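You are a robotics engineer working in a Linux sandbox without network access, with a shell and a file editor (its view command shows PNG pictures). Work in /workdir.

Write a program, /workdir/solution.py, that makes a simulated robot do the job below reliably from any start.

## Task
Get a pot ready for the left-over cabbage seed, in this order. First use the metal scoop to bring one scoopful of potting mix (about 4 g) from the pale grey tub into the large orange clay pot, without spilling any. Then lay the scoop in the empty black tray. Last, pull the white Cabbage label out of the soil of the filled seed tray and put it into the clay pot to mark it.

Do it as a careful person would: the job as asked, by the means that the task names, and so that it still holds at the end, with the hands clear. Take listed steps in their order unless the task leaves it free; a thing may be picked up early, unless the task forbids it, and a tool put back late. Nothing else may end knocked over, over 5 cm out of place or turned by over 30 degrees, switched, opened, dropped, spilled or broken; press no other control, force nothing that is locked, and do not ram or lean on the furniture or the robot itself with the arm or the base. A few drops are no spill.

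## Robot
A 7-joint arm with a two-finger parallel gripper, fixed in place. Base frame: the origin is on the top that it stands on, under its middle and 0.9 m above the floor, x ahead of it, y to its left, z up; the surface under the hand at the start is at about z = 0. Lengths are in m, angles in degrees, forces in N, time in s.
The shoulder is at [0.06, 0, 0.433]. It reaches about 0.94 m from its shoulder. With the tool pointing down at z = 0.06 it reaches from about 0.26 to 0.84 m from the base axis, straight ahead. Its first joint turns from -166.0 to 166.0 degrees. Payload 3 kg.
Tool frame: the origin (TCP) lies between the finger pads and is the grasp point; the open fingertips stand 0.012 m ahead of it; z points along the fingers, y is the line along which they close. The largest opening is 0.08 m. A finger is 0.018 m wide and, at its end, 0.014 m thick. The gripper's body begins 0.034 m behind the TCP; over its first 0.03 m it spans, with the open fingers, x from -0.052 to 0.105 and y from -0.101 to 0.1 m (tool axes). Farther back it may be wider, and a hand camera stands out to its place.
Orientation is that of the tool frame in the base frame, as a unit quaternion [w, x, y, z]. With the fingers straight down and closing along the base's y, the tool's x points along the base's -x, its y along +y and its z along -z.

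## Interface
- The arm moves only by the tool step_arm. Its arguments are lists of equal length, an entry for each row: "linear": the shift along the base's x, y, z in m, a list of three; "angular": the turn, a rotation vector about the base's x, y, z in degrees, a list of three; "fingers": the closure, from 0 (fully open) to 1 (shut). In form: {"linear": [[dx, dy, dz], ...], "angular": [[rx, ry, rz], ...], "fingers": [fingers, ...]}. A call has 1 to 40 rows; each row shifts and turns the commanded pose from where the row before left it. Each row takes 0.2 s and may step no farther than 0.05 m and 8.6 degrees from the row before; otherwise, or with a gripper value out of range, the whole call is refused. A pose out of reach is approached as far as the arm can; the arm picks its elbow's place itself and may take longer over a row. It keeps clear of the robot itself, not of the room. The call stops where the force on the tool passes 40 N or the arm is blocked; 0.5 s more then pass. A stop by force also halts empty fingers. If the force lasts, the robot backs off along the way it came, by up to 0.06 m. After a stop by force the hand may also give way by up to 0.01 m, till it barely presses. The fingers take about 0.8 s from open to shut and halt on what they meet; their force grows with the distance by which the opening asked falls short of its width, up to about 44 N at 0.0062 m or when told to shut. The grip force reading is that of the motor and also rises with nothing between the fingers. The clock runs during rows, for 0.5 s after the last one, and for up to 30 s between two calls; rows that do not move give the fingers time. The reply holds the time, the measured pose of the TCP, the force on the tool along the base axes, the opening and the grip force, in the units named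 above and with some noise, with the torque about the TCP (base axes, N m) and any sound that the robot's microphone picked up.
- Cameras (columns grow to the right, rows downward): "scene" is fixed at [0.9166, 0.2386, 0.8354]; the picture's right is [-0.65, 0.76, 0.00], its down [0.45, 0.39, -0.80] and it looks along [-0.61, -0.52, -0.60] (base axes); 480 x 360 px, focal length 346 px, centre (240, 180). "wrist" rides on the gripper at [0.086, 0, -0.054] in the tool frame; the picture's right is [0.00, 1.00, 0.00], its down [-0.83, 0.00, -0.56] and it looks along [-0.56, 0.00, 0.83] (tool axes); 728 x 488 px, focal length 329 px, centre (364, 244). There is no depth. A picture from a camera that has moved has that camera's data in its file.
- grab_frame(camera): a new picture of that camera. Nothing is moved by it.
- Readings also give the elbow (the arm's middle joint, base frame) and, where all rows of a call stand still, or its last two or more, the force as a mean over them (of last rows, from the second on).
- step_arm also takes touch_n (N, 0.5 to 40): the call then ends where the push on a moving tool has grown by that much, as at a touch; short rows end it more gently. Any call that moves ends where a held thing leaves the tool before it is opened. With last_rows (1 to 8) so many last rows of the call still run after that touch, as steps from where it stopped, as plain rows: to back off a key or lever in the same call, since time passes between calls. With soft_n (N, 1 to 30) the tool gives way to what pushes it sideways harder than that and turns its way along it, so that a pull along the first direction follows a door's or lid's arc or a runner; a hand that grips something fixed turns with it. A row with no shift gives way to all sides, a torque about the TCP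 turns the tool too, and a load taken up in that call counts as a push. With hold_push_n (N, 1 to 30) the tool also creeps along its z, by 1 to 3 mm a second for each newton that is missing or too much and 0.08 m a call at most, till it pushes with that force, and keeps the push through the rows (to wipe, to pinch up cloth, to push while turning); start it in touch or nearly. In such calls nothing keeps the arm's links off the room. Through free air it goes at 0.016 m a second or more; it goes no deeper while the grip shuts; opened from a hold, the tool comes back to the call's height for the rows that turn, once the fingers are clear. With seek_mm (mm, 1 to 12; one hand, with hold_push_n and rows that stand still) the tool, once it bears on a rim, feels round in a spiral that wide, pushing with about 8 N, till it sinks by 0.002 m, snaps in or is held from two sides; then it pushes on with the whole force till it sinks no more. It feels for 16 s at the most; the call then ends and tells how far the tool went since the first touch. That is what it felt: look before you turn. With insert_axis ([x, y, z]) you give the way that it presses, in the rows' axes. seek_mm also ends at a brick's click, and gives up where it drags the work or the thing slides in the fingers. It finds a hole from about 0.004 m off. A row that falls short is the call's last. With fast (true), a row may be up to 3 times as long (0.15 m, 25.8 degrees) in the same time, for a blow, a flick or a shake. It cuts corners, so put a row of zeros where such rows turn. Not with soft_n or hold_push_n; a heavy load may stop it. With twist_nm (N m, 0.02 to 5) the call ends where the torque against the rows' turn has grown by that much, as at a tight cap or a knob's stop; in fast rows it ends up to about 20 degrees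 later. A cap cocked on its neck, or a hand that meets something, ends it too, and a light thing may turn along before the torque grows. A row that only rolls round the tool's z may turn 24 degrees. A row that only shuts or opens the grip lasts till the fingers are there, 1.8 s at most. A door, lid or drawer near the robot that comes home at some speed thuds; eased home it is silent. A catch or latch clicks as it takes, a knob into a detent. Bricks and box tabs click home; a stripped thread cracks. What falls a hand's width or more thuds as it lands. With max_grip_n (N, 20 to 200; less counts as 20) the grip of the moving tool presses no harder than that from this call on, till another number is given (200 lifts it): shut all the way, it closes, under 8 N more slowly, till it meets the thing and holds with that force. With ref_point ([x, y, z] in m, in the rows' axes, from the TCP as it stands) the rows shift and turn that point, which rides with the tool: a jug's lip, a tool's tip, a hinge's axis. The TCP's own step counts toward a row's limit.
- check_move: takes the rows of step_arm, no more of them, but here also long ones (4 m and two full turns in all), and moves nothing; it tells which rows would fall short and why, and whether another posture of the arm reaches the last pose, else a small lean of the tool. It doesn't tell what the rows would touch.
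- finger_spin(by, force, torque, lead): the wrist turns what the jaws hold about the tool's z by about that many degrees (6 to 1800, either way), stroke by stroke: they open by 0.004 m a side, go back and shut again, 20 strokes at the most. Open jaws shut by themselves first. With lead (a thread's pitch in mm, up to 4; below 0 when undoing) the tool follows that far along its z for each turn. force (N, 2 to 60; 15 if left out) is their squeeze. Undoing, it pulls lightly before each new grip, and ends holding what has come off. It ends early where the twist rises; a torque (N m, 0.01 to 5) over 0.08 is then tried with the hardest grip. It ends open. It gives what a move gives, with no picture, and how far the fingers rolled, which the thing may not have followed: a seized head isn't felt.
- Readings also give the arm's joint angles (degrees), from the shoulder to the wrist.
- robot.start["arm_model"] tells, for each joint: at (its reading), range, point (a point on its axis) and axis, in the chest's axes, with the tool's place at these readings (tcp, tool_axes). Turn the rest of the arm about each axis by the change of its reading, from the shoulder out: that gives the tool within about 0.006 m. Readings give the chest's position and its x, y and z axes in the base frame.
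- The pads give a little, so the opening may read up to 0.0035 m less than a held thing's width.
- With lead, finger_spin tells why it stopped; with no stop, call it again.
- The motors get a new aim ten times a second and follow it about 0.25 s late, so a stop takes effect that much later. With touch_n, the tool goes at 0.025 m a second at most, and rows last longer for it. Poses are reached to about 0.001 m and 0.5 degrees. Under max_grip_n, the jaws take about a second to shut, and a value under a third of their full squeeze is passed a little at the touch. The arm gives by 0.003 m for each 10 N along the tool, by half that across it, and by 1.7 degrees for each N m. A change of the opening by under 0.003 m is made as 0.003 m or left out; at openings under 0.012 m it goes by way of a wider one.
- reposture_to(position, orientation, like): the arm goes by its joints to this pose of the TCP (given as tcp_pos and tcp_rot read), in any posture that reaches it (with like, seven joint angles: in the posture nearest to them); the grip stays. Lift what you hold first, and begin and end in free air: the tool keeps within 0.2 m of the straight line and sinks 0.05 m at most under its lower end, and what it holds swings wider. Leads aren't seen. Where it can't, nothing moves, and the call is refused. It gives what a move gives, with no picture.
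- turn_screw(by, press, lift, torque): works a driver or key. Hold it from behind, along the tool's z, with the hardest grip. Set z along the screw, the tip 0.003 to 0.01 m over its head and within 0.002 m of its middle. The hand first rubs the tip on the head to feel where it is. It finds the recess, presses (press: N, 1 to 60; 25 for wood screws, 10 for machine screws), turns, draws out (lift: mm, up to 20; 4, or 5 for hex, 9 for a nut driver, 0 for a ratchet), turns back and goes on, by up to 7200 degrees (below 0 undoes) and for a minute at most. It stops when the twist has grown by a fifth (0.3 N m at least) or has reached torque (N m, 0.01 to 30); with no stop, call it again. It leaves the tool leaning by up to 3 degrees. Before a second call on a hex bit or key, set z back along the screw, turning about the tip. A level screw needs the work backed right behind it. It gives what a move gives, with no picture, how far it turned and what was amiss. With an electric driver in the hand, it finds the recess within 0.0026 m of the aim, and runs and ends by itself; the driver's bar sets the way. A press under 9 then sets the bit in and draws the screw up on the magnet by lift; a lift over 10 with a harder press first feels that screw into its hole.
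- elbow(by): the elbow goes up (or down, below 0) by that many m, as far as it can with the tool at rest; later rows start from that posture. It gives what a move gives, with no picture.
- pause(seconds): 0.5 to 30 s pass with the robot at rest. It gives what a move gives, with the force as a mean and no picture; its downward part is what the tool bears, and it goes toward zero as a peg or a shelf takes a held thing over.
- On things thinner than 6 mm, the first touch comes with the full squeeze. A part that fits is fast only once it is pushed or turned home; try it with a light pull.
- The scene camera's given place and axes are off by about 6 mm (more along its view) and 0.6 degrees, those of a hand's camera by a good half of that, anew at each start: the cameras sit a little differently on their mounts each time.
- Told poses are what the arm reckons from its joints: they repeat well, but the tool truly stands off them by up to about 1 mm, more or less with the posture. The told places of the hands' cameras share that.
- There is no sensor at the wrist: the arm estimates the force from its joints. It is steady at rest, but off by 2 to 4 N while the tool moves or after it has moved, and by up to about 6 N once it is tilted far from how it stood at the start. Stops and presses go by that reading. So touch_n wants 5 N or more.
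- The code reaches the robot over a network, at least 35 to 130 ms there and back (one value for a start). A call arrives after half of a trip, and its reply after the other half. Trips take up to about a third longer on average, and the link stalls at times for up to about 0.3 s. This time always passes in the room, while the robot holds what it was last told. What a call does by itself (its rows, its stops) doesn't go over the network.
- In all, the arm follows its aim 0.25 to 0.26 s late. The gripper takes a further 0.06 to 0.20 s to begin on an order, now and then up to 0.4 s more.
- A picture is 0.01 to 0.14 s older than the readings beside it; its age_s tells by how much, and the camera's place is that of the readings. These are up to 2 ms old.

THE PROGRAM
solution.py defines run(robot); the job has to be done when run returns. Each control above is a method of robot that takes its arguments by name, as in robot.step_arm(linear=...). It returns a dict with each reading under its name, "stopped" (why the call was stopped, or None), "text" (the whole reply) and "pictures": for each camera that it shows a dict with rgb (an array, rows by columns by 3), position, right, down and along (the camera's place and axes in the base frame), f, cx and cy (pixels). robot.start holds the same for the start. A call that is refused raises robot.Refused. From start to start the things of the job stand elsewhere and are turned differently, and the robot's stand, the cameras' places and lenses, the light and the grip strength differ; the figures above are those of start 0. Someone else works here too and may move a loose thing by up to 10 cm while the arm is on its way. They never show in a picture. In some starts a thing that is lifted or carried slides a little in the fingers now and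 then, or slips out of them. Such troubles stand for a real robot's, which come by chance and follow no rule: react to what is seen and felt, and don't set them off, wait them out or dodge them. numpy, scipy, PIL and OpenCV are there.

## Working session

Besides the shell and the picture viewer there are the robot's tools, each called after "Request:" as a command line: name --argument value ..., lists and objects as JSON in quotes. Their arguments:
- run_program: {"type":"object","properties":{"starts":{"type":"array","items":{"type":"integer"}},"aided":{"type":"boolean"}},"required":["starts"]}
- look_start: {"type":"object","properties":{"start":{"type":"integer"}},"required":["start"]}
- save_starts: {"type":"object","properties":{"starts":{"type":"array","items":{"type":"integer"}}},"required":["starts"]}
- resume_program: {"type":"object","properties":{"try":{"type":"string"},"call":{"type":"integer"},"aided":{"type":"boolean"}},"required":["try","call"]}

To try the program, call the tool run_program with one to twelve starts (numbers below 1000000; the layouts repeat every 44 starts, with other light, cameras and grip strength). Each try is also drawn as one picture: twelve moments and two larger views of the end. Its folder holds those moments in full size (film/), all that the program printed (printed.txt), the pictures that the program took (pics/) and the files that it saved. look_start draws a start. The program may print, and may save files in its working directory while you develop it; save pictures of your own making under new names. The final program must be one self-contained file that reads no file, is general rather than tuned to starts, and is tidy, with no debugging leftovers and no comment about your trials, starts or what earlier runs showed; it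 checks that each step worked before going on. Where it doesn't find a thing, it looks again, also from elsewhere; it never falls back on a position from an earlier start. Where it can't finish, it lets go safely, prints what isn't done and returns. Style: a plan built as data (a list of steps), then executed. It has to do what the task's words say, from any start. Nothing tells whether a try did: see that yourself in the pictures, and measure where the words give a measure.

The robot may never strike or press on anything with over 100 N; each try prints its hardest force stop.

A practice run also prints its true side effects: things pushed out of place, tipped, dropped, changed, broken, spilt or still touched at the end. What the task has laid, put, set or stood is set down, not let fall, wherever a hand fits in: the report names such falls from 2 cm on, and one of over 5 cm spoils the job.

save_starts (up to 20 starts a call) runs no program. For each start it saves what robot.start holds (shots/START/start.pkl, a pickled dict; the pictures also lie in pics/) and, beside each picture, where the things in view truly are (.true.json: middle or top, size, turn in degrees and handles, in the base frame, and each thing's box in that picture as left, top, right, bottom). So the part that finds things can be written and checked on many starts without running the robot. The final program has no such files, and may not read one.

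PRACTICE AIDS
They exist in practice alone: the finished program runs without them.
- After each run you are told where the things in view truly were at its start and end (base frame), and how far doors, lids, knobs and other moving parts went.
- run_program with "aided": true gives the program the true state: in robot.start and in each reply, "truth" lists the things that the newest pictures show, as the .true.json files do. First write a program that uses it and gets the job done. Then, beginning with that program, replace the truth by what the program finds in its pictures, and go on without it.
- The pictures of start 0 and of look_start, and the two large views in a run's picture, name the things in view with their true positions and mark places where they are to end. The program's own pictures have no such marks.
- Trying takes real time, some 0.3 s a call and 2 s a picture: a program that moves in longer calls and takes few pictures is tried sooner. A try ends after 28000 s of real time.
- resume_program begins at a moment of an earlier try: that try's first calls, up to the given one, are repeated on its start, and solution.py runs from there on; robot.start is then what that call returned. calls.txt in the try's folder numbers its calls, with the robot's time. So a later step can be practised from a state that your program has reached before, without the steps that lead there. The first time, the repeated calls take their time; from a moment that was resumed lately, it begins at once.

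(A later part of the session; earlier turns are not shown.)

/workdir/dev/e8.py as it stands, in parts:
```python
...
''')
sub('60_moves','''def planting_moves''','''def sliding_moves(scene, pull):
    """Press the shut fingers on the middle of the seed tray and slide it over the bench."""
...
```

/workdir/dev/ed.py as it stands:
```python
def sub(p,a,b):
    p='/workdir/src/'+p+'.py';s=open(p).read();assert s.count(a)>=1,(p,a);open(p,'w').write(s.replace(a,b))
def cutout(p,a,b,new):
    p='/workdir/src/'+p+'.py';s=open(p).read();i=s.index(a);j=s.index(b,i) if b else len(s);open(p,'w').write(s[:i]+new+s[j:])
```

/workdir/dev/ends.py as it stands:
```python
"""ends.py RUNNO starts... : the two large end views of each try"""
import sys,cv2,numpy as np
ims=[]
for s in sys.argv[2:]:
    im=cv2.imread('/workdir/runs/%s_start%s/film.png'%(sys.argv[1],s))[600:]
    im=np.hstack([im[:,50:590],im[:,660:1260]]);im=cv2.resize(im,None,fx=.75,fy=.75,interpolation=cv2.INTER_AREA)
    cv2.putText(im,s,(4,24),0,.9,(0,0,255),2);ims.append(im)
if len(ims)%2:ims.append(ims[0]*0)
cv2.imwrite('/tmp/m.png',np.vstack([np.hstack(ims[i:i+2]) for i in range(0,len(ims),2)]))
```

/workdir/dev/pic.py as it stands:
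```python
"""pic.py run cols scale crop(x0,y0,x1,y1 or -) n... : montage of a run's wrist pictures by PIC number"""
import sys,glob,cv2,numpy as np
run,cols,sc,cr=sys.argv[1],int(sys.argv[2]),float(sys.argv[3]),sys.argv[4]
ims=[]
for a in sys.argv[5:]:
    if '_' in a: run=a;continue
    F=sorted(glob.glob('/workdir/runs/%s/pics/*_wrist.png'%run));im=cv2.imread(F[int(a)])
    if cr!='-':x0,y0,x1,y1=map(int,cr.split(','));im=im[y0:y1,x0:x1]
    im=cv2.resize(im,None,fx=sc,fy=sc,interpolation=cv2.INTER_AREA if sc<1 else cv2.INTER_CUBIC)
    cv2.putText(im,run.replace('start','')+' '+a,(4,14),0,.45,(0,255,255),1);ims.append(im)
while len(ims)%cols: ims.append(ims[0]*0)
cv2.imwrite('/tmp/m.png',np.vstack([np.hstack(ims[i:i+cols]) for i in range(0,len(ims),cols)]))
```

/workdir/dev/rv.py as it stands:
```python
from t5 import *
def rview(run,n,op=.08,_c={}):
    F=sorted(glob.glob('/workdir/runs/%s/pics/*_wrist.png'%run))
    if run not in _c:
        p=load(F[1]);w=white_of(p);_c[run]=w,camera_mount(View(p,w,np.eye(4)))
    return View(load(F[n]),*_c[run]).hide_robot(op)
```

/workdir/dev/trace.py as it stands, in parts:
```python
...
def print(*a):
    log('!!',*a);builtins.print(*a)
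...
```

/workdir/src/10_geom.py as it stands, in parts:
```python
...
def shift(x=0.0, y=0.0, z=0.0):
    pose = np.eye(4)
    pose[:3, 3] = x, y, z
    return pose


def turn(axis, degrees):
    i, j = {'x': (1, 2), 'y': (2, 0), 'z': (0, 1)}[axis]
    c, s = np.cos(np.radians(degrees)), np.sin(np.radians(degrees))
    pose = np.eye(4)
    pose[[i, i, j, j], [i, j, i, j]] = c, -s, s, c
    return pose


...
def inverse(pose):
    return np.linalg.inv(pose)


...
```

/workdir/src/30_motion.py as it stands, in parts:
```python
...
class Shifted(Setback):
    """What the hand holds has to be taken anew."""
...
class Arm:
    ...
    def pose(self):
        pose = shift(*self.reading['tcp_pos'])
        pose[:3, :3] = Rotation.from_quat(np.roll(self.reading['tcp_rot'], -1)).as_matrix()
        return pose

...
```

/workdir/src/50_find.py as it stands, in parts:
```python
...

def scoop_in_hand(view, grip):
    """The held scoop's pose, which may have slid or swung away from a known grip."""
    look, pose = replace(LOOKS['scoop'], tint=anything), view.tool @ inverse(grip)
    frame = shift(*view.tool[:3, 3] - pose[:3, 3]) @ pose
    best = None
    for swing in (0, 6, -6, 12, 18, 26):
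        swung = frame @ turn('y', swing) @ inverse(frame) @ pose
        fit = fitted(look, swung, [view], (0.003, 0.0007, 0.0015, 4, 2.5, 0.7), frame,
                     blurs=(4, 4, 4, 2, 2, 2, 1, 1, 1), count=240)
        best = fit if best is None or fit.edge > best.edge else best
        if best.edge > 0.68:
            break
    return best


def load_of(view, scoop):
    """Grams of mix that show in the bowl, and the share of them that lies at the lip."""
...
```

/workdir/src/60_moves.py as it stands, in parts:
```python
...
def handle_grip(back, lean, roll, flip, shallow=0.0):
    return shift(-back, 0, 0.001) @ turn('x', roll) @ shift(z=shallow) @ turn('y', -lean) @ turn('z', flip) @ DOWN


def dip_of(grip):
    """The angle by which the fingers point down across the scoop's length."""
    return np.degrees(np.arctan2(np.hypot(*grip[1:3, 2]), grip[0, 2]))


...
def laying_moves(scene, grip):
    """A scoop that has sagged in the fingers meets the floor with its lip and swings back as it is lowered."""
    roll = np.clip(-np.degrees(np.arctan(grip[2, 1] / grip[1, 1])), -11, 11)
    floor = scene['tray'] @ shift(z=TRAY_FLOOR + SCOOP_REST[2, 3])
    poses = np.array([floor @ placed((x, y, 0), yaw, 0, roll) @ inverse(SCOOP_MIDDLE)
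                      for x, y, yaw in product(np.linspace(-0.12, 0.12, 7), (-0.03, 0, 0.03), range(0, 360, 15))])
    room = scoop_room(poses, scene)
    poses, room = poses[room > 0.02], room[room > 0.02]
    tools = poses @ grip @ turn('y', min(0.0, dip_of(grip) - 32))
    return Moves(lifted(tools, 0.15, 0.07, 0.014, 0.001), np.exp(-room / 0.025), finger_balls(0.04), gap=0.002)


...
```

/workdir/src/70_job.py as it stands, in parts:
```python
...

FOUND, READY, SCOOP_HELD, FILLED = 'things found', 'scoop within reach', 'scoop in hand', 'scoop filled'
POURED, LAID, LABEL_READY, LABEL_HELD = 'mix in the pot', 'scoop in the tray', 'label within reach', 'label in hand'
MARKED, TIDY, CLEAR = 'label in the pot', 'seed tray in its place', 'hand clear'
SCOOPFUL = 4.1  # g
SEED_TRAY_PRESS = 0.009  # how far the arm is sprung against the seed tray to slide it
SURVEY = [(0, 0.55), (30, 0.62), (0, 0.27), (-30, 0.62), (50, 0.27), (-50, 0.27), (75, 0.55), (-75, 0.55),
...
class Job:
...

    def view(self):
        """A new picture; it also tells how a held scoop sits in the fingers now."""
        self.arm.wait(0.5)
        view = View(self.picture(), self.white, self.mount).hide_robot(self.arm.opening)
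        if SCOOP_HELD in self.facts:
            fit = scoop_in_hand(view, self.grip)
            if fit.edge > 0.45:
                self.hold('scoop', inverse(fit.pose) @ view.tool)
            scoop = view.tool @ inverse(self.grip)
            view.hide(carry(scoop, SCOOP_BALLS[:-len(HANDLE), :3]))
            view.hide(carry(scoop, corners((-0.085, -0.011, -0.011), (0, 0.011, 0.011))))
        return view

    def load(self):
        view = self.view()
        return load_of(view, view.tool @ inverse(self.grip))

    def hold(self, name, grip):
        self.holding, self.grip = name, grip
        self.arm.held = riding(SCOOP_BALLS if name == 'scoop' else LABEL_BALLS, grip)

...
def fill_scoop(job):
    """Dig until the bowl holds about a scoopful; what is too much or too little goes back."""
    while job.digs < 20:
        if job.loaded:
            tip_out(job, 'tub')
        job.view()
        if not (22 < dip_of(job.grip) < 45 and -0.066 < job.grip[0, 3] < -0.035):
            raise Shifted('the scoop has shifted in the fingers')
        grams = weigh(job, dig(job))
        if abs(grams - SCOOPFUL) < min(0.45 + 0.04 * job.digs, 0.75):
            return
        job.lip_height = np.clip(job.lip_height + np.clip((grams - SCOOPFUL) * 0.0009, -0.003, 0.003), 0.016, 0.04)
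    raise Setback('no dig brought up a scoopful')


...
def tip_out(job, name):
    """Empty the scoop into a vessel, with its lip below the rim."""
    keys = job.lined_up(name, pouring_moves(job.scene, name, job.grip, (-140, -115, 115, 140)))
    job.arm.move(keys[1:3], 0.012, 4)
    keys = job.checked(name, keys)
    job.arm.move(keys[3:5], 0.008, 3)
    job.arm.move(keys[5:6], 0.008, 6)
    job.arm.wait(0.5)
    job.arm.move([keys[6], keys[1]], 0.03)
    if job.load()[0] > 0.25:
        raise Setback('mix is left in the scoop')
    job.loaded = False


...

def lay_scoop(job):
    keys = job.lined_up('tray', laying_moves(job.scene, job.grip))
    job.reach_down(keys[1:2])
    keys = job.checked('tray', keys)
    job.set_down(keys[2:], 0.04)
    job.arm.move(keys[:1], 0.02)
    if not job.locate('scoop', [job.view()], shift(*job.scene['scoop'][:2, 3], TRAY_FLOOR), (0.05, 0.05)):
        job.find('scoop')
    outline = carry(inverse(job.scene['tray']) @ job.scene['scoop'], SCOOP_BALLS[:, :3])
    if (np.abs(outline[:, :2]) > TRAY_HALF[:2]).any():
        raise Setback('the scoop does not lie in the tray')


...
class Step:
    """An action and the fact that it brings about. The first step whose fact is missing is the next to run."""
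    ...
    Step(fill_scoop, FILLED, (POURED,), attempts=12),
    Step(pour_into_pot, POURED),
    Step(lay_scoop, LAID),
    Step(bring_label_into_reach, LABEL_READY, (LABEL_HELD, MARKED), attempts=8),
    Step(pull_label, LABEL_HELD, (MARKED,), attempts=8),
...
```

View /tmp/m.png

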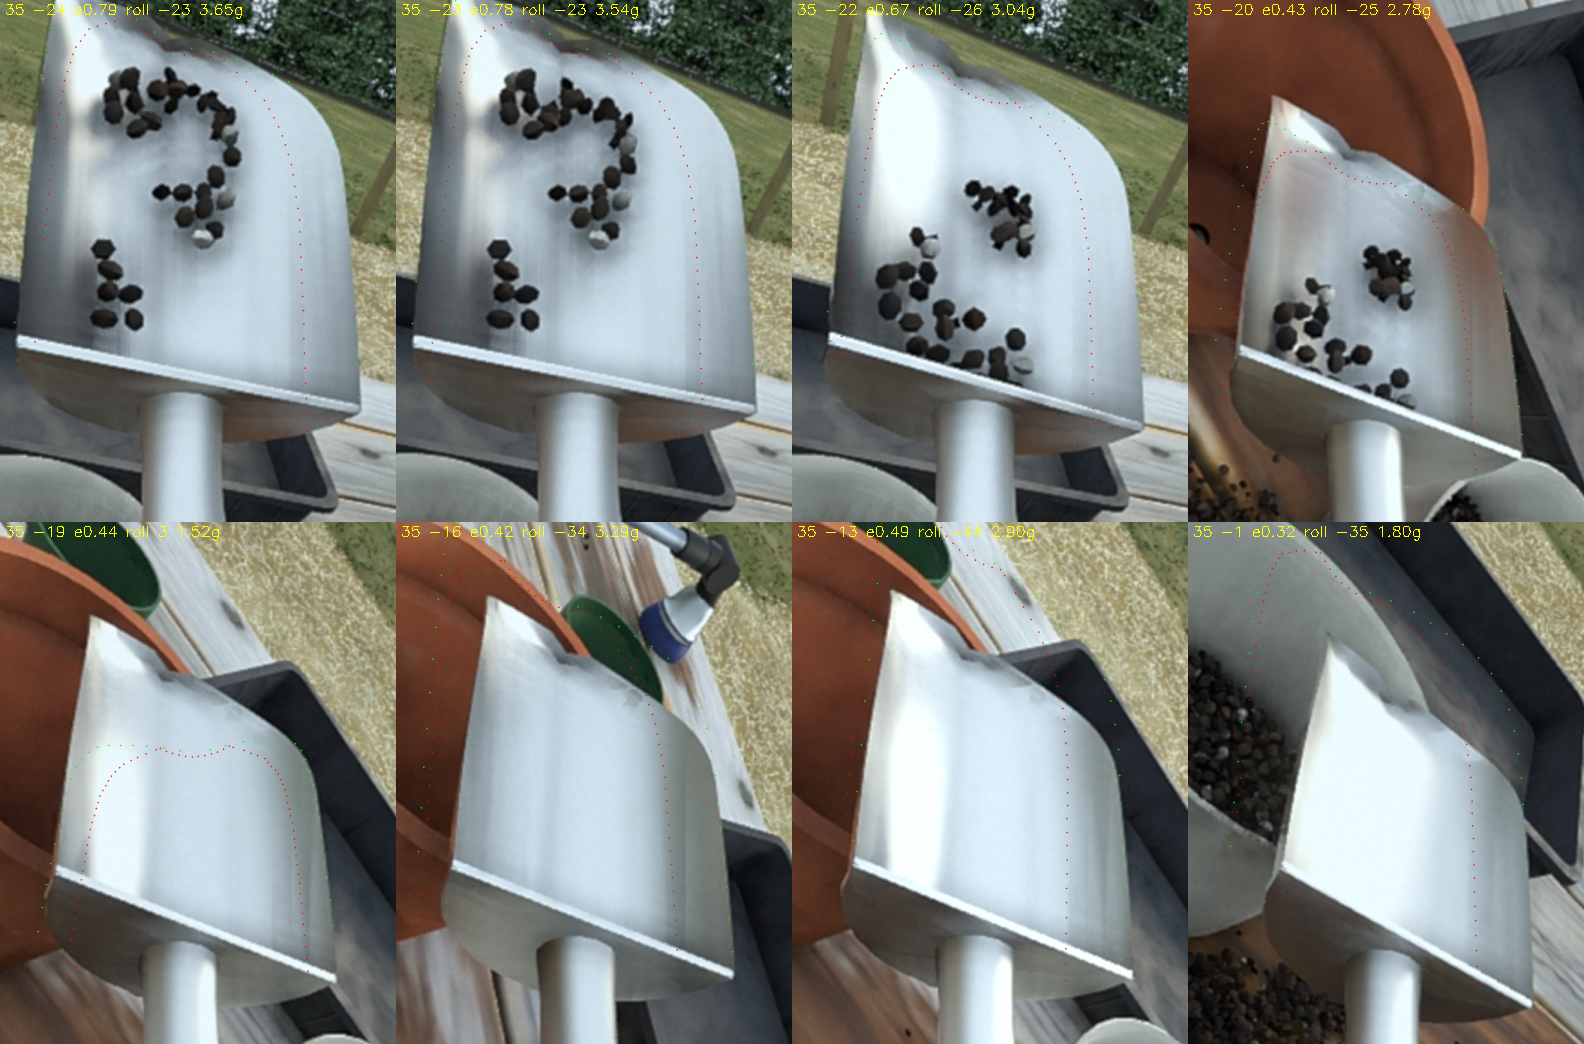

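```bash
cd /workdir/dev; cat > /tmp/e.py <<'E'
import sys; sys.path.insert(0,'/workdir/dev')
from ed import *
sub('50_find','''    """The held scoop's pose, which may have slid or swung away from a known grip."""
''','''    """The held scoop's pose; from a known grip it may have slid, rolled, or swung about the closing line."""
''')
sub('50_find','''    frame = shift(*view.tool[:3, 3] - pose[:3, 3]) @ pose
    best = None
''','''    frame = shift(*view.tool[:3, 3] - pose[:3, 3]) @ pose @ turn('x', roll_of(grip))
    best = None
''')
sub('50_find','def scoop_in_hand','''def roll_of(grip):
    """The angle by which the fingers' closing line is rolled about the scoop's handle."""
    return np.degrees(np.arctan(grip[2, 1] / grip[1, 1]))


def scoop_in_hand''')
sub('60_moves','-np.degrees(np.arctan(grip[2, 1] / grip[1, 1]))','-roll_of(grip)')
E
python3 /tmp/e.py; cat > t30.py <<'E'
"""track the held scoop through a run's pictures"""
from rv import *
import sys
globals().update(lib("60"))
def track(run,first,last):
    grip=None
    for n in range(first,last+1):
        v=rview(run,n,.021)
        if grip is None:f=max([scoop_in_hand(v,handle_grip(.05,57,r,180)) for r in(-22,-11,0,11,22)],key=lambda f:f.edge)
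        else:f=scoop_in_hand(v,grip)
        if f.edge>.45:grip=inverse(f.pose)@v.tool
        if grip is None:print(n,'-');continue
        print(n,'e%.2f roll %.0f dip %.0f yaw %.1f'%(f.edge,roll_of(grip),dip_of(grip),np.degrees(np.arcsin(grip[0,1]))),grip[:3,3].round(4),'%.2fg'%load_of(v,v.tool@inverse(grip))[0],flush=True)
track(sys.argv[1],int(sys.argv[2]),int(sys.argv[3]))
E
python3 t30.py 034_start35 -30 -1
```

```text
-30 e0.76 roll -23 dip 33 yaw 0.3 [-0.0507  0.0009  0.0019] 0.90g
-29 e0.80 roll -23 dip 33 yaw 0.3 [-0.0495  0.0014  0.0035] 3.61g
-28 e0.79 roll -23 dip 34 yaw 0.5 [-0.0499  0.0014  0.0045] 3.62g
-27 e0.80 roll -23 dip 33 yaw 0.4 [-0.0498  0.0013  0.0044] 3.59g
-26 e0.77 roll -23 dip 33 yaw 0.5 [-0.0497  0.0011  0.004 ] 3.65g
-25 e0.79 roll -23 dip 33 yaw 0.5 [-0.0496  0.0009  0.0038] 3.54g
-24 e0.79 roll -23 dip 33 yaw 0.6 [-0.0496  0.0008  0.0039] 3.65g
-23 e0.79 roll -23 dip 33 yaw 0.4 [-0.0497  0.0013  0.004 ] 3.59g
-22 e0.74 roll -27 dip 29 yaw 1.3 [-0.0507  0.0022  0.0058] 4.13g
-21 e0.74 roll -31 dip 20 yaw 0.7 [-0.0502  0.0011  0.0047] 2.66g
-20 e0.75 roll -32 dip 21 yaw 0.6 [-0.0506  0.0022  0.0061] 2.60g
-19 e0.82 roll -32 dip 21 yaw 1.4 [-0.0511  0.0024  0.0068] 0.00g
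-18 e0.72 roll -32 dip 21 yaw 1.3 [-0.0517  0.0029  0.0074] 0.00g
-17 e0.80 roll -32 dip 21 yaw 1.3 [-0.0509  0.0024  0.0064] 0.00g
-16 e0.80 roll -33 dip 23 yaw 1.6 [-0.051   0.0025  0.0066] 0.00g
-15 e0.77 roll -32 dip 22 yaw 1.1 [-0.0502  0.0021  0.0043] 0.00g
-14 e0.78 roll -33 dip 23 yaw 1.1 [-0.0501  0.0029  0.005 ] 0.00g
-13 e0.82 roll -33 dip 24 yaw 2.5 [-0.0517  0.003   0.0076] 0.00g
-12 e0.71 roll -33 dip 24 yaw 2.2 [-0.0511  0.0028  0.0064] 0.00g
-11 e0.76 roll -33 dip 24 yaw 2.4 [-0.051   0.0027  0.0065] 0.00g
-10 e0.79 roll -34 dip 24 yaw 2.4 [-0.0511  0.0029  0.0068] 0.00g
-9 e0.74 roll -34 dip 24 yaw 2.5 [-0.0513  0.0025  0.0066] 0.00g
-8 e0.78 roll -33 dip 23 yaw 2.7 [-0.051   0.0021  0.0062] 0.00g
-7 e0.81 roll -34 dip 23 yaw 2.7 [-0.0514  0.0028  0.0067] 0.00g
-6 e0.75 roll -34 dip 23 yaw 2.6 [-0.0517  0.003   0.007 ] 0.00g
-5 e0.74 roll -34 dip 23 yaw 2.7 [-0.0517  0.0028  0.0071] 0.00g
-4 e0.79 roll -34 dip 23 yaw 2.8 [-0.0509  0.0021  0.0057] 0.00g
-3 e0.83 roll -34 dip 23 yaw 2.9 [-0.0513  0.0023  0.0062] 0.00g
-2 e0.69 roll -34 dip 23 yaw 3.0 [-0.0524  0.0034  0.008 ] 0.00g
-1 e0.71 roll -34 dip 18 yaw 5.6 [-0.0527  0.0033  0.0074] 0.00g
```

```bash
cd /workdir/dev; python3 t30.py 034_start33 12 58 > /tmp/a.txt & python3 t30.py 034_start38 10 38 > /tmp/b.txt; wait; paste /tmp/a.txt /tmp/b.txt | sed 's/\[[^]]*\]//g'
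```

```text
12 -	10 -
13 -	11 -
14 -	12 e0.60 roll 2 dip 25 yaw -0.2  0.76g
15 -	13 e0.50 roll 6 dip 37 yaw -2.2  1.20g
16 -	14 e0.60 roll 3 dip 37 yaw -1.7  2.74g
17 -	15 e0.59 roll 1 dip 42 yaw -1.4  3.25g
18 e0.88 roll -14 dip 31 yaw 0.4  3.66g	16 e0.60 roll 1 dip 40 yaw -0.3  7.75g
19 e0.87 roll -14 dip 31 yaw 0.4  3.65g	17 e0.60 roll 1 dip 33 yaw 0.5  5.56g
20 e0.72 roll -14 dip 30 yaw 0.1  1.32g	18 e0.67 roll 0 dip 32 yaw -0.4  5.84g
21 e0.88 roll -14 dip 30 yaw 0.4  7.04g	19 e0.87 roll 0 dip 31 yaw 0.0  5.41g
22 e0.88 roll -14 dip 29 yaw 0.3  7.17g	20 e0.85 roll 1 dip 30 yaw 0.1  5.47g
23 e0.74 roll -13 dip 29 yaw 0.5  7.16g	21 e0.87 roll 1 dip 30 yaw -0.0  0.00g
24 e0.85 roll -13 dip 29 yaw 0.2  0.22g	22 e0.88 roll 1 dip 30 yaw -0.0  0.00g
25 e0.85 roll -13 dip 29 yaw 0.2  0.22g	23 e0.92 roll 0 dip 30 yaw 0.0  0.00g
26 e0.85 roll -13 dip 29 yaw 0.3  0.17g	24 e0.76 roll 1 dip 29 yaw 0.2  0.00g
27 e0.74 roll -13 dip 28 yaw 0.3  0.18g	25 e0.88 roll 0 dip 30 yaw 0.2  4.05g
28 e0.92 roll -13 dip 29 yaw 0.1  2.73g	26 e0.89 roll 1 dip 30 yaw 0.0  4.02g
29 e0.94 roll -12 dip 29 yaw 0.1  2.73g	27 e0.88 roll 0 dip 30 yaw 0.1  4.28g
30 e0.94 roll -13 dip 29 yaw 0.2  2.31g	28 e0.86 roll 1 dip 29 yaw 0.0  4.53g
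31 e0.92 roll -12 dip 29 yaw 0.1  2.52g	29 e0.89 roll 0 dip 30 yaw 0.1  5.39g
32 e0.93 roll -12 dip 28 yaw 0.1  2.67g	30 e0.84 roll 0 dip 29 yaw -0.0  0.42g
33 e0.93 roll -12 dip 28 yaw 0.2  1.96g	31 e0.83 roll 0 dip 29 yaw 0.1  0.41g
34 e0.90 roll -12 dip 28 yaw 0.2  1.96g	32 e0.89 roll 0 dip 29 yaw 0.0  0.39g
35 e0.93 roll -12 dip 28 yaw 0.1  1.95g	33 e0.80 roll 0 dip 29 yaw 0.1  0.00g
36 e0.82 roll -13 dip 28 yaw 0.2  1.91g	34 e0.92 roll 1 dip 29 yaw 0.1  0.00g
37 e0.77 roll -12 dip 28 yaw -0.2  1.56g	35 e0.88 roll 0 dip 29 yaw 0.3  0.00g
38 e0.91 roll -12 dip 28 yaw -0.1  0.35g	36 e0.27 roll 0 dip 29 yaw 0.3  2.91g
39 e0.83 roll -12 dip 28 yaw -0.0  0.34g	37 e0.30 roll 0 dip 29 yaw 0.3  20.18g
40 e0.84 roll -12 dip 28 yaw -0.2  0.37g	38 e0.21 roll 0 dip 29 yaw 0.3  29.29g
41 e0.89 roll -11 dip 28 yaw -0.2  0.00g	
42 e0.89 roll -11 dip 28 yaw -0.2  0.00g	
43 e0.84 roll -11 dip 28 yaw -0.2  0.00g	
44 e0.74 roll -11 dip 28 yaw -0.2  0.00g	
45 e0.88 roll -11 dip 28 yaw -0.2  4.24g	
46 e0.92 roll -11 dip 28 yaw -0.2  4.30g	
47 e0.92 roll -11 dip 28 yaw -0.3  4.27g	
48 e0.92 roll -11 dip 28 yaw -0.3  4.16g	
49 e0.91 roll -11 dip 28 yaw -0.3  3.87g	
50 e0.87 roll -10 dip 27 yaw -0.4  3.71g	
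51 e0.84 roll -10 dip 27 yaw -0.5  3.99g	
52 e0.86 roll -10 dip 28 yaw -0.5  0.00g	
53 e0.90 roll -10 dip 27 yaw -0.5  0.00g	
54 e0.90 roll -10 dip 28 yaw -0.6  0.00g	
55 e0.29 roll -10 dip 28 yaw -0.6  2.97g	
56 e0.19 roll -10 dip 28 yaw -0.6  9.87g	
57 e0.29 roll -10 dip 28 yaw -0.6  27.33g	
58 e0.29 roll -10 dip 28 yaw -0.6  25.78g	
```

```bash
cd /workdir; python3 dev/pic.py 034_start33 4 1.6 260,0,500,300 24 38 41 48 034_start38 27 29 30 33
```

```text
(no output)
```

View /tmp/m.png

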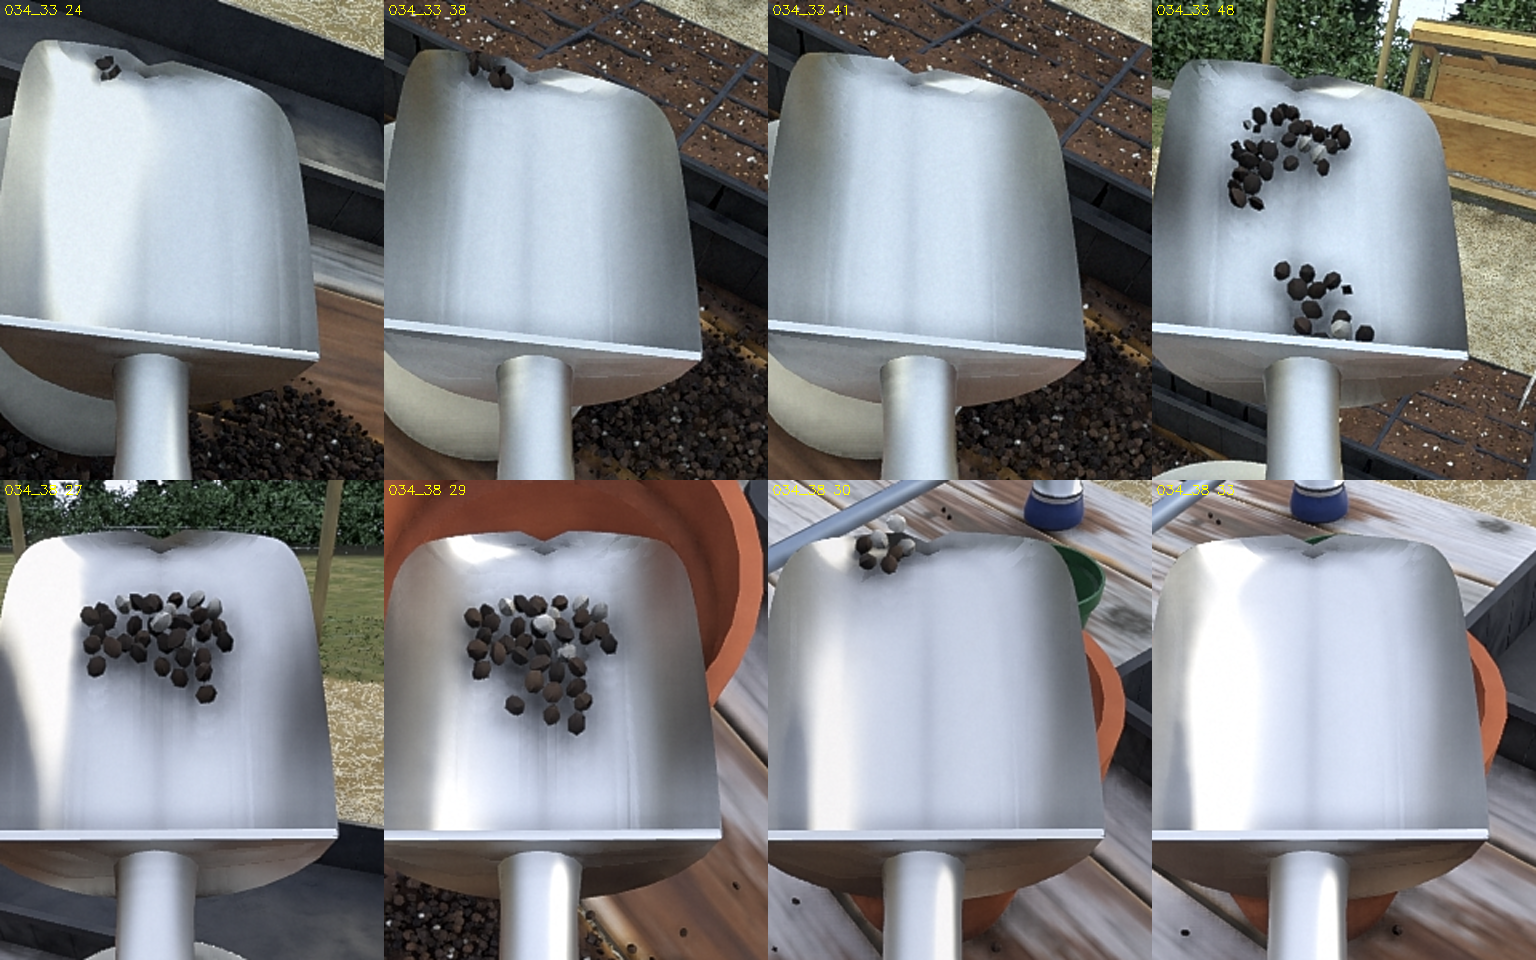

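```bash
cd /workdir; cat runs/02[34]_*/log.txt runs/032_*/log.txt | grep -A1 '^ hand' | grep -B1 '^ load' | grep '^ hand' | sed 's/.* e\([0-9.]*\) t.*/\1/' | sort -n | awk '{a[NR]=$1}END{print NR; for(i=1;i<=14;i++)printf "%s ",a[i]; print a[int(NR*.05)],a[int(NR/2)]}'; for s in 34 36 39 40 42 43; do echo $s $(ls runs/034_start$s/pics/*_wrist.png | wc -l); done; python3 dev/ends.py 034 32 33 34 36 37 38
```

```text
617
0.73 0.74 0.75 0.75 0.77 0.77 0.77 0.77 0.78 0.78 0.78 0.78 0.78 0.78 0.80 0.88
34 159
36 126
39 75
40 63
42 106
43 34
```

View /tmp/m.png

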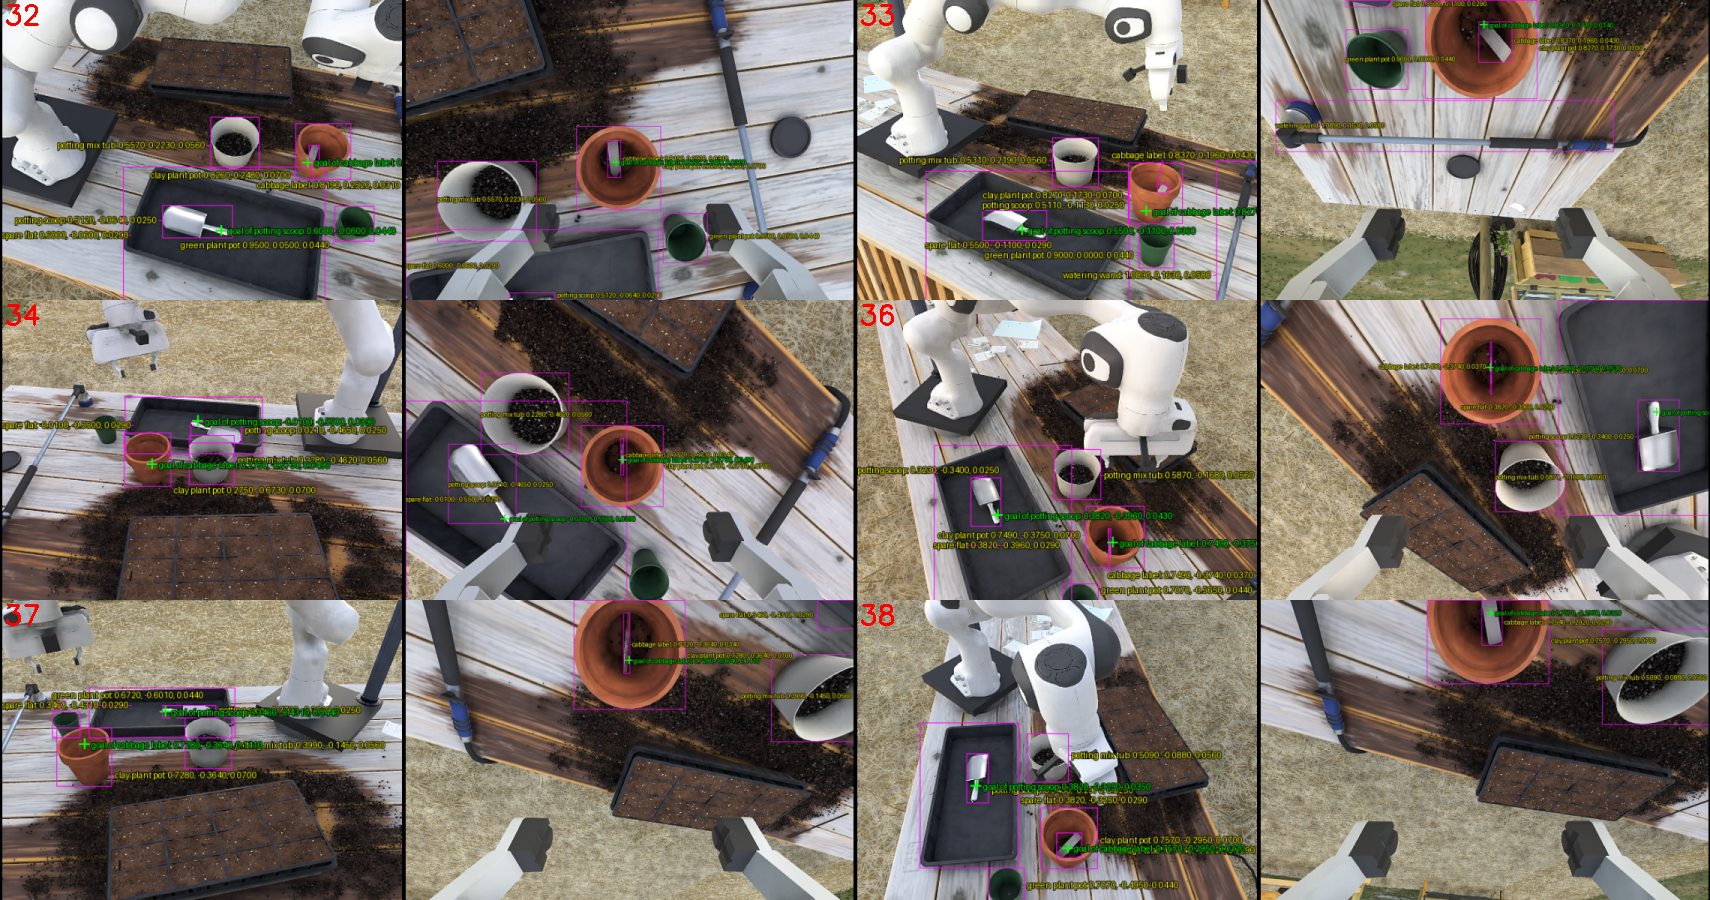

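```bash
cd /workdir; python3 dev/ends.py 034 39 40 41 42 43 35; cp /tmp/m.png /tmp/m2.png; python3 dev/pic.py 034_start43 3 0.7 - -3 -2 -1
```

```text
(no output)
```

View /tmp/m2.png

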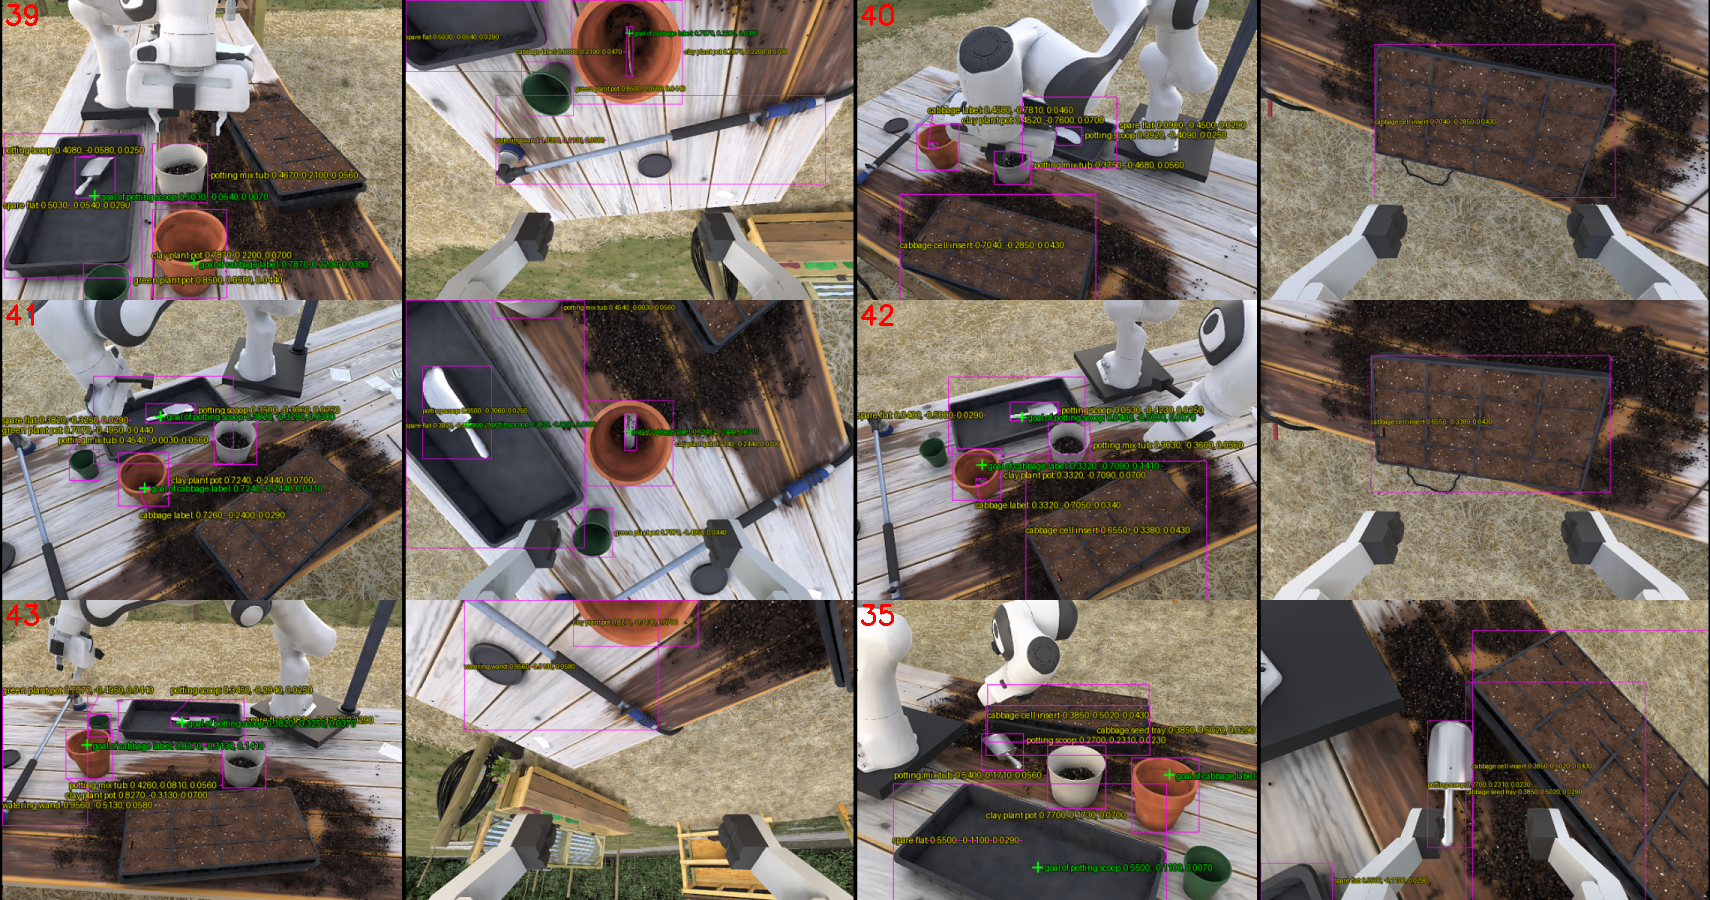

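View /tmp/m.png

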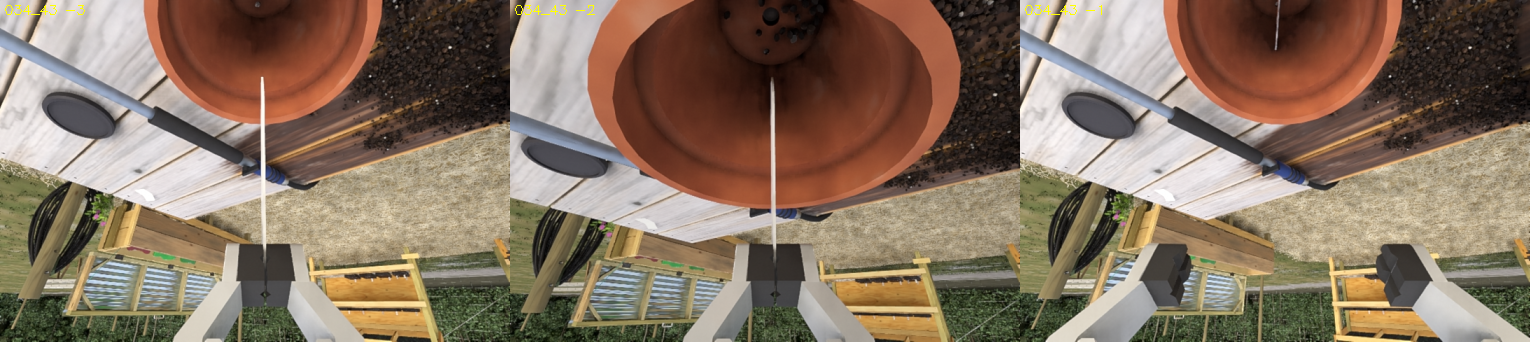

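```bash
cd /workdir/dev; cat > /tmp/e.py <<'E'
import sys; sys.path.insert(0,'/workdir/dev')
from ed import *
cutout('70_job',"FOUND, READY,","SCOOPFUL =","""FOUND, READY, SCOOP_HELD, FILLED = 'things found', 'scoop within reach', 'scoop in hand', 'scoop filled'
POURED, EMPTIED, LAID = 'mix in the pot', 'scoop empty', 'scoop in the tray'
LABEL_READY, LABEL_HELD, MARKED = 'label within reach', 'label in hand', 'label in the pot'
TIDY, CLEAR = 'seed tray in its place', 'hand clear'
""")
sub('70_job','''    def view(self):
        """A new picture; it also tells how a held scoop sits in the fingers now."""
''','''    def view(self, needs_scoop=False):
        """A new picture; it also tells how a held scoop sits in the fingers now."""
''')
sub('70_job','''            if fit.edge > 0.45:
                self.hold('scoop', inverse(fit.pose) @ view.tool)
''','''            if fit.edge > 0.55:
                self.hold('scoop', inverse(fit.pose) @ view.tool)
            elif needs_scoop:
                raise Shifted('the scoop does not show as it should in the fingers')
''')
sub('70_job','''        view = self.view()
        return load_of''','''        view = self.view(needs_scoop=True)
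        return load_of''')
sub('70_job','''            tip_out(job, 'tub')
        job.view()
''','''            tip_out(job, 'tub')
            check_empty(job, 'tub')
        job.view()
''')
cutout('70_job','''    if job.load()[0] > 0.25:''','def lay_scoop','''

def check_empty(job, name):
    """See that the scoop is empty, and tip it again while crumbs stay at its lip."""
    for crumbs in (0.25, 0.25, 0.6, 1.0):
        if job.load()[0] < crumbs:
            job.loaded = False
            return
        tip_out(job, name)
    raise Shifted('the scoop does not come out empty')


def pour_into_pot(job):
    tip_out(job, 'pot')


def finish_pouring(job):
    check_empty(job, 'pot')


''')
sub('70_job','''    """Empty the scoop into a vessel, with its lip below the rim."""''','''    """Turn the scoop over in a vessel, with its lip below the rim."""''')
sub('70_job','''    Step(pour_into_pot, POURED),
''','''    Step(pour_into_pot, POURED),
    Step(finish_pouring, EMPTIED),
''')
E
python3 /tmp/e.py; python3 t30.py 034_start34 20 148 > /tmp/a.txt & python3 t30.py 034_start36 10 116 > /tmp/b.txt; wait; for f in a b; do awk '{if($2=="-")printf "%s:- ",$1; else printf "%s:%s%s ",$1,$NF,(substr($2,2)+0<0.6?"?":"")}END{print "\n"}' /tmp/$f.txt; done
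```

```text
20:4.63g 21:4.50g 22:5.02g 23:5.06g 24:5.40g 25:0.00g 26:0.00g 27:0.00g 28:0.00g 29:2.93g 30:2.94g 31:2.93g 32:3.93g 33:4.11g 34:4.31g 35:0.00g 36:0.00g 37:0.00g 38:0.00g 39:2.44g 40:2.43g 41:2.59g 42:3.12g 43:3.51g 44:2.82g 45:2.48g 46:2.51g 47:2.53g 48:0.00g 49:0.00g 50:0.00g 51:0.00g 52:2.74g 53:2.80g 54:2.88g 55:2.80g 56:2.86g 57:2.91g 58:2.96g 59:3.17g 60:0.00g 61:0.00g 62:0.00g 63:0.00g 64:2.37g 65:2.39g 66:2.43g 67:2.69g 68:2.69g 69:3.02g 70:0.00g 71:0.00g 72:0.00g 73:0.00g 74:2.69g 75:2.71g 76:2.95g 77:3.47g 78:3.49g 79:3.55g 80:3.79g 81:0.00g 82:0.00g 83:0.00g 84:0.00g 85:2.27g 86:2.38g 87:2.28g 88:2.40g 89:2.42g 90:2.00g 91:1.68g 92:1.67g 93:0.00g 94:0.00g 95:0.00g 96:0.00g 97:0.89g 98:0.87g 99:0.78g 100:0.00g 101:0.00g 102:0.00g 103:0.00g 104:5.36g 105:5.31g 106:5.01g 107:3.79g 108:3.44g 109:3.39g 110:3.50g 111:0.00g 112:0.00g 113:0.00g 114:0.00g 115:1.67g 116:1.66g 117:1.93g 118:2.29g 119:2.17g 120:2.39g 121:2.45g 122:2.51g 123:0.00g 124:0.00g 125:0.00g 126:0.00g 127:2.14g 128:2.10g 129:2.16g 130:2.21g 131:2.19g 132:2.66g 133:2.59g 134:2.67g 135:0.00g 136:0.00g 137:0.00g 138:0.00g 139:3.18g 140:3.17g 141:3.22g 142:3.28g 143:3.84g 144:3.88g 145:3.67g 146:0.00g 147:0.00g 148:0.00g 

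10:- 11:- 12:1.54g 13:0.00g 14:0.00g 15:0.00g 16:4.85g 17:4.79g 18:5.02g 19:4.79g 20:4.57g 21:4.63g 22:4.49g 23:4.77g 24:0.00g 25:0.00g 26:0.00g 27:0.00g 28:2.30g 29:2.32g 30:2.34g 31:2.33g 32:2.35g 33:2.33g 34:2.33g 35:2.33g 36:2.24g 37:2.46g 38:0.00g 39:0.00g 40:0.00g 41:0.00g 42:2.20g 43:2.20g 44:2.21g 45:2.21g 46:2.17g 47:2.19g 48:2.19g 49:1.95g 50:1.94g 51:1.97g 52:0.00g 53:0.00g 54:0.00g 55:0.00g 56:0.75g 57:0.73g 58:0.72g 59:0.00g 60:0.00g 61:0.00g 62:0.00g 63:2.80g 64:2.67g 65:2.84g 66:3.32g 67:3.67g 68:3.70g 69:3.72g 70:0.00g 71:0.00g 72:0.00g 73:0.00g 74:2.64g 75:2.67g 76:3.25g 77:3.20g 78:3.11g 79:3.18g 80:0.00g 81:0.00g 82:0.00g 83:0.00g 84:4.75g 85:4.72g 86:4.71g 87:5.72g 88:5.84g 89:5.85g 90:0.00g 91:0.00g 92:0.00g 93:0.00g 94:5.81g 95:5.82g 96:5.70g 97:5.69g 98:5.86g 99:5.89g 100:5.91g 101:0.00g 102:0.00g 103:0.00g 104:0.00g 105:4.24g 106:4.23g 107:4.55g 108:3.83g 109:4.17g 110:4.68g 111:4.54g 112:4.34g 113:0.00g 114:0.00g 115:0.00g 116:11.98g? 
```

```bash
cd /workdir && ls && ls src dev && wc -l src/* && cat build.sh
```

```text
build.sh
dev
log.txt
pics
runs
sheet.py
shots
solution.py
src
start0
tab.py
z.py
dev:
ba.py
base.py
cam.py
data.py
e1.py
e2.py
e3.py
e4.py
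e5.py
e6.py
e7.py
e8.py
ed.py
emu.py
ends.py
exp1.py
exp2.py
exp3.py
exp4.py
exp5.py
exp6.py
exp7.py
exp8.py
exp9.py
feas.py
final_v1.py
fitrim.py
kin0.py
lay.py
lg.sh
mock.py
mockall.py
mont.py
pic.py
pulls.py
region.py
resume.py
run1.py
run2.py
run3.py
run4.py
run5.py
run6.py
run7.py
run8.py
rv.py
slips.py
t1.py
t10.py
t11.py
t12.py
t13.py
t14.py
t15.py
t16.py
t17.py
t18.py
t19.py
t2.py
t20.py
t21.py
t22.py
t23.py
t24.py
t25.py
t26.py
t27.py
t28.py
t29.py
t3.py
t30.py
t4.py
t5.py
t6.py
t7.py
t8.py
t9.py
trace.py
x0.npy

src:
10_geom.py
15_things.py
20_arm.py
30_motion.py
40_views.py
50_find.py
60_moves.py
70_job.py
   86 src/10_geom.py
   41 src/15_things.py
  141 src/20_arm.py
  235 src/30_motion.py
   88 src/40_views.py
  280 src/50_find.py
  226 src/60_moves.py
  484 src/70_job.py
 1581 total
#!/bin/bash
cd /workdir; cat src/[1-7]*.py > solution.py; for f in "$@"; do cat dev/$f.py >> solution.py; done
```

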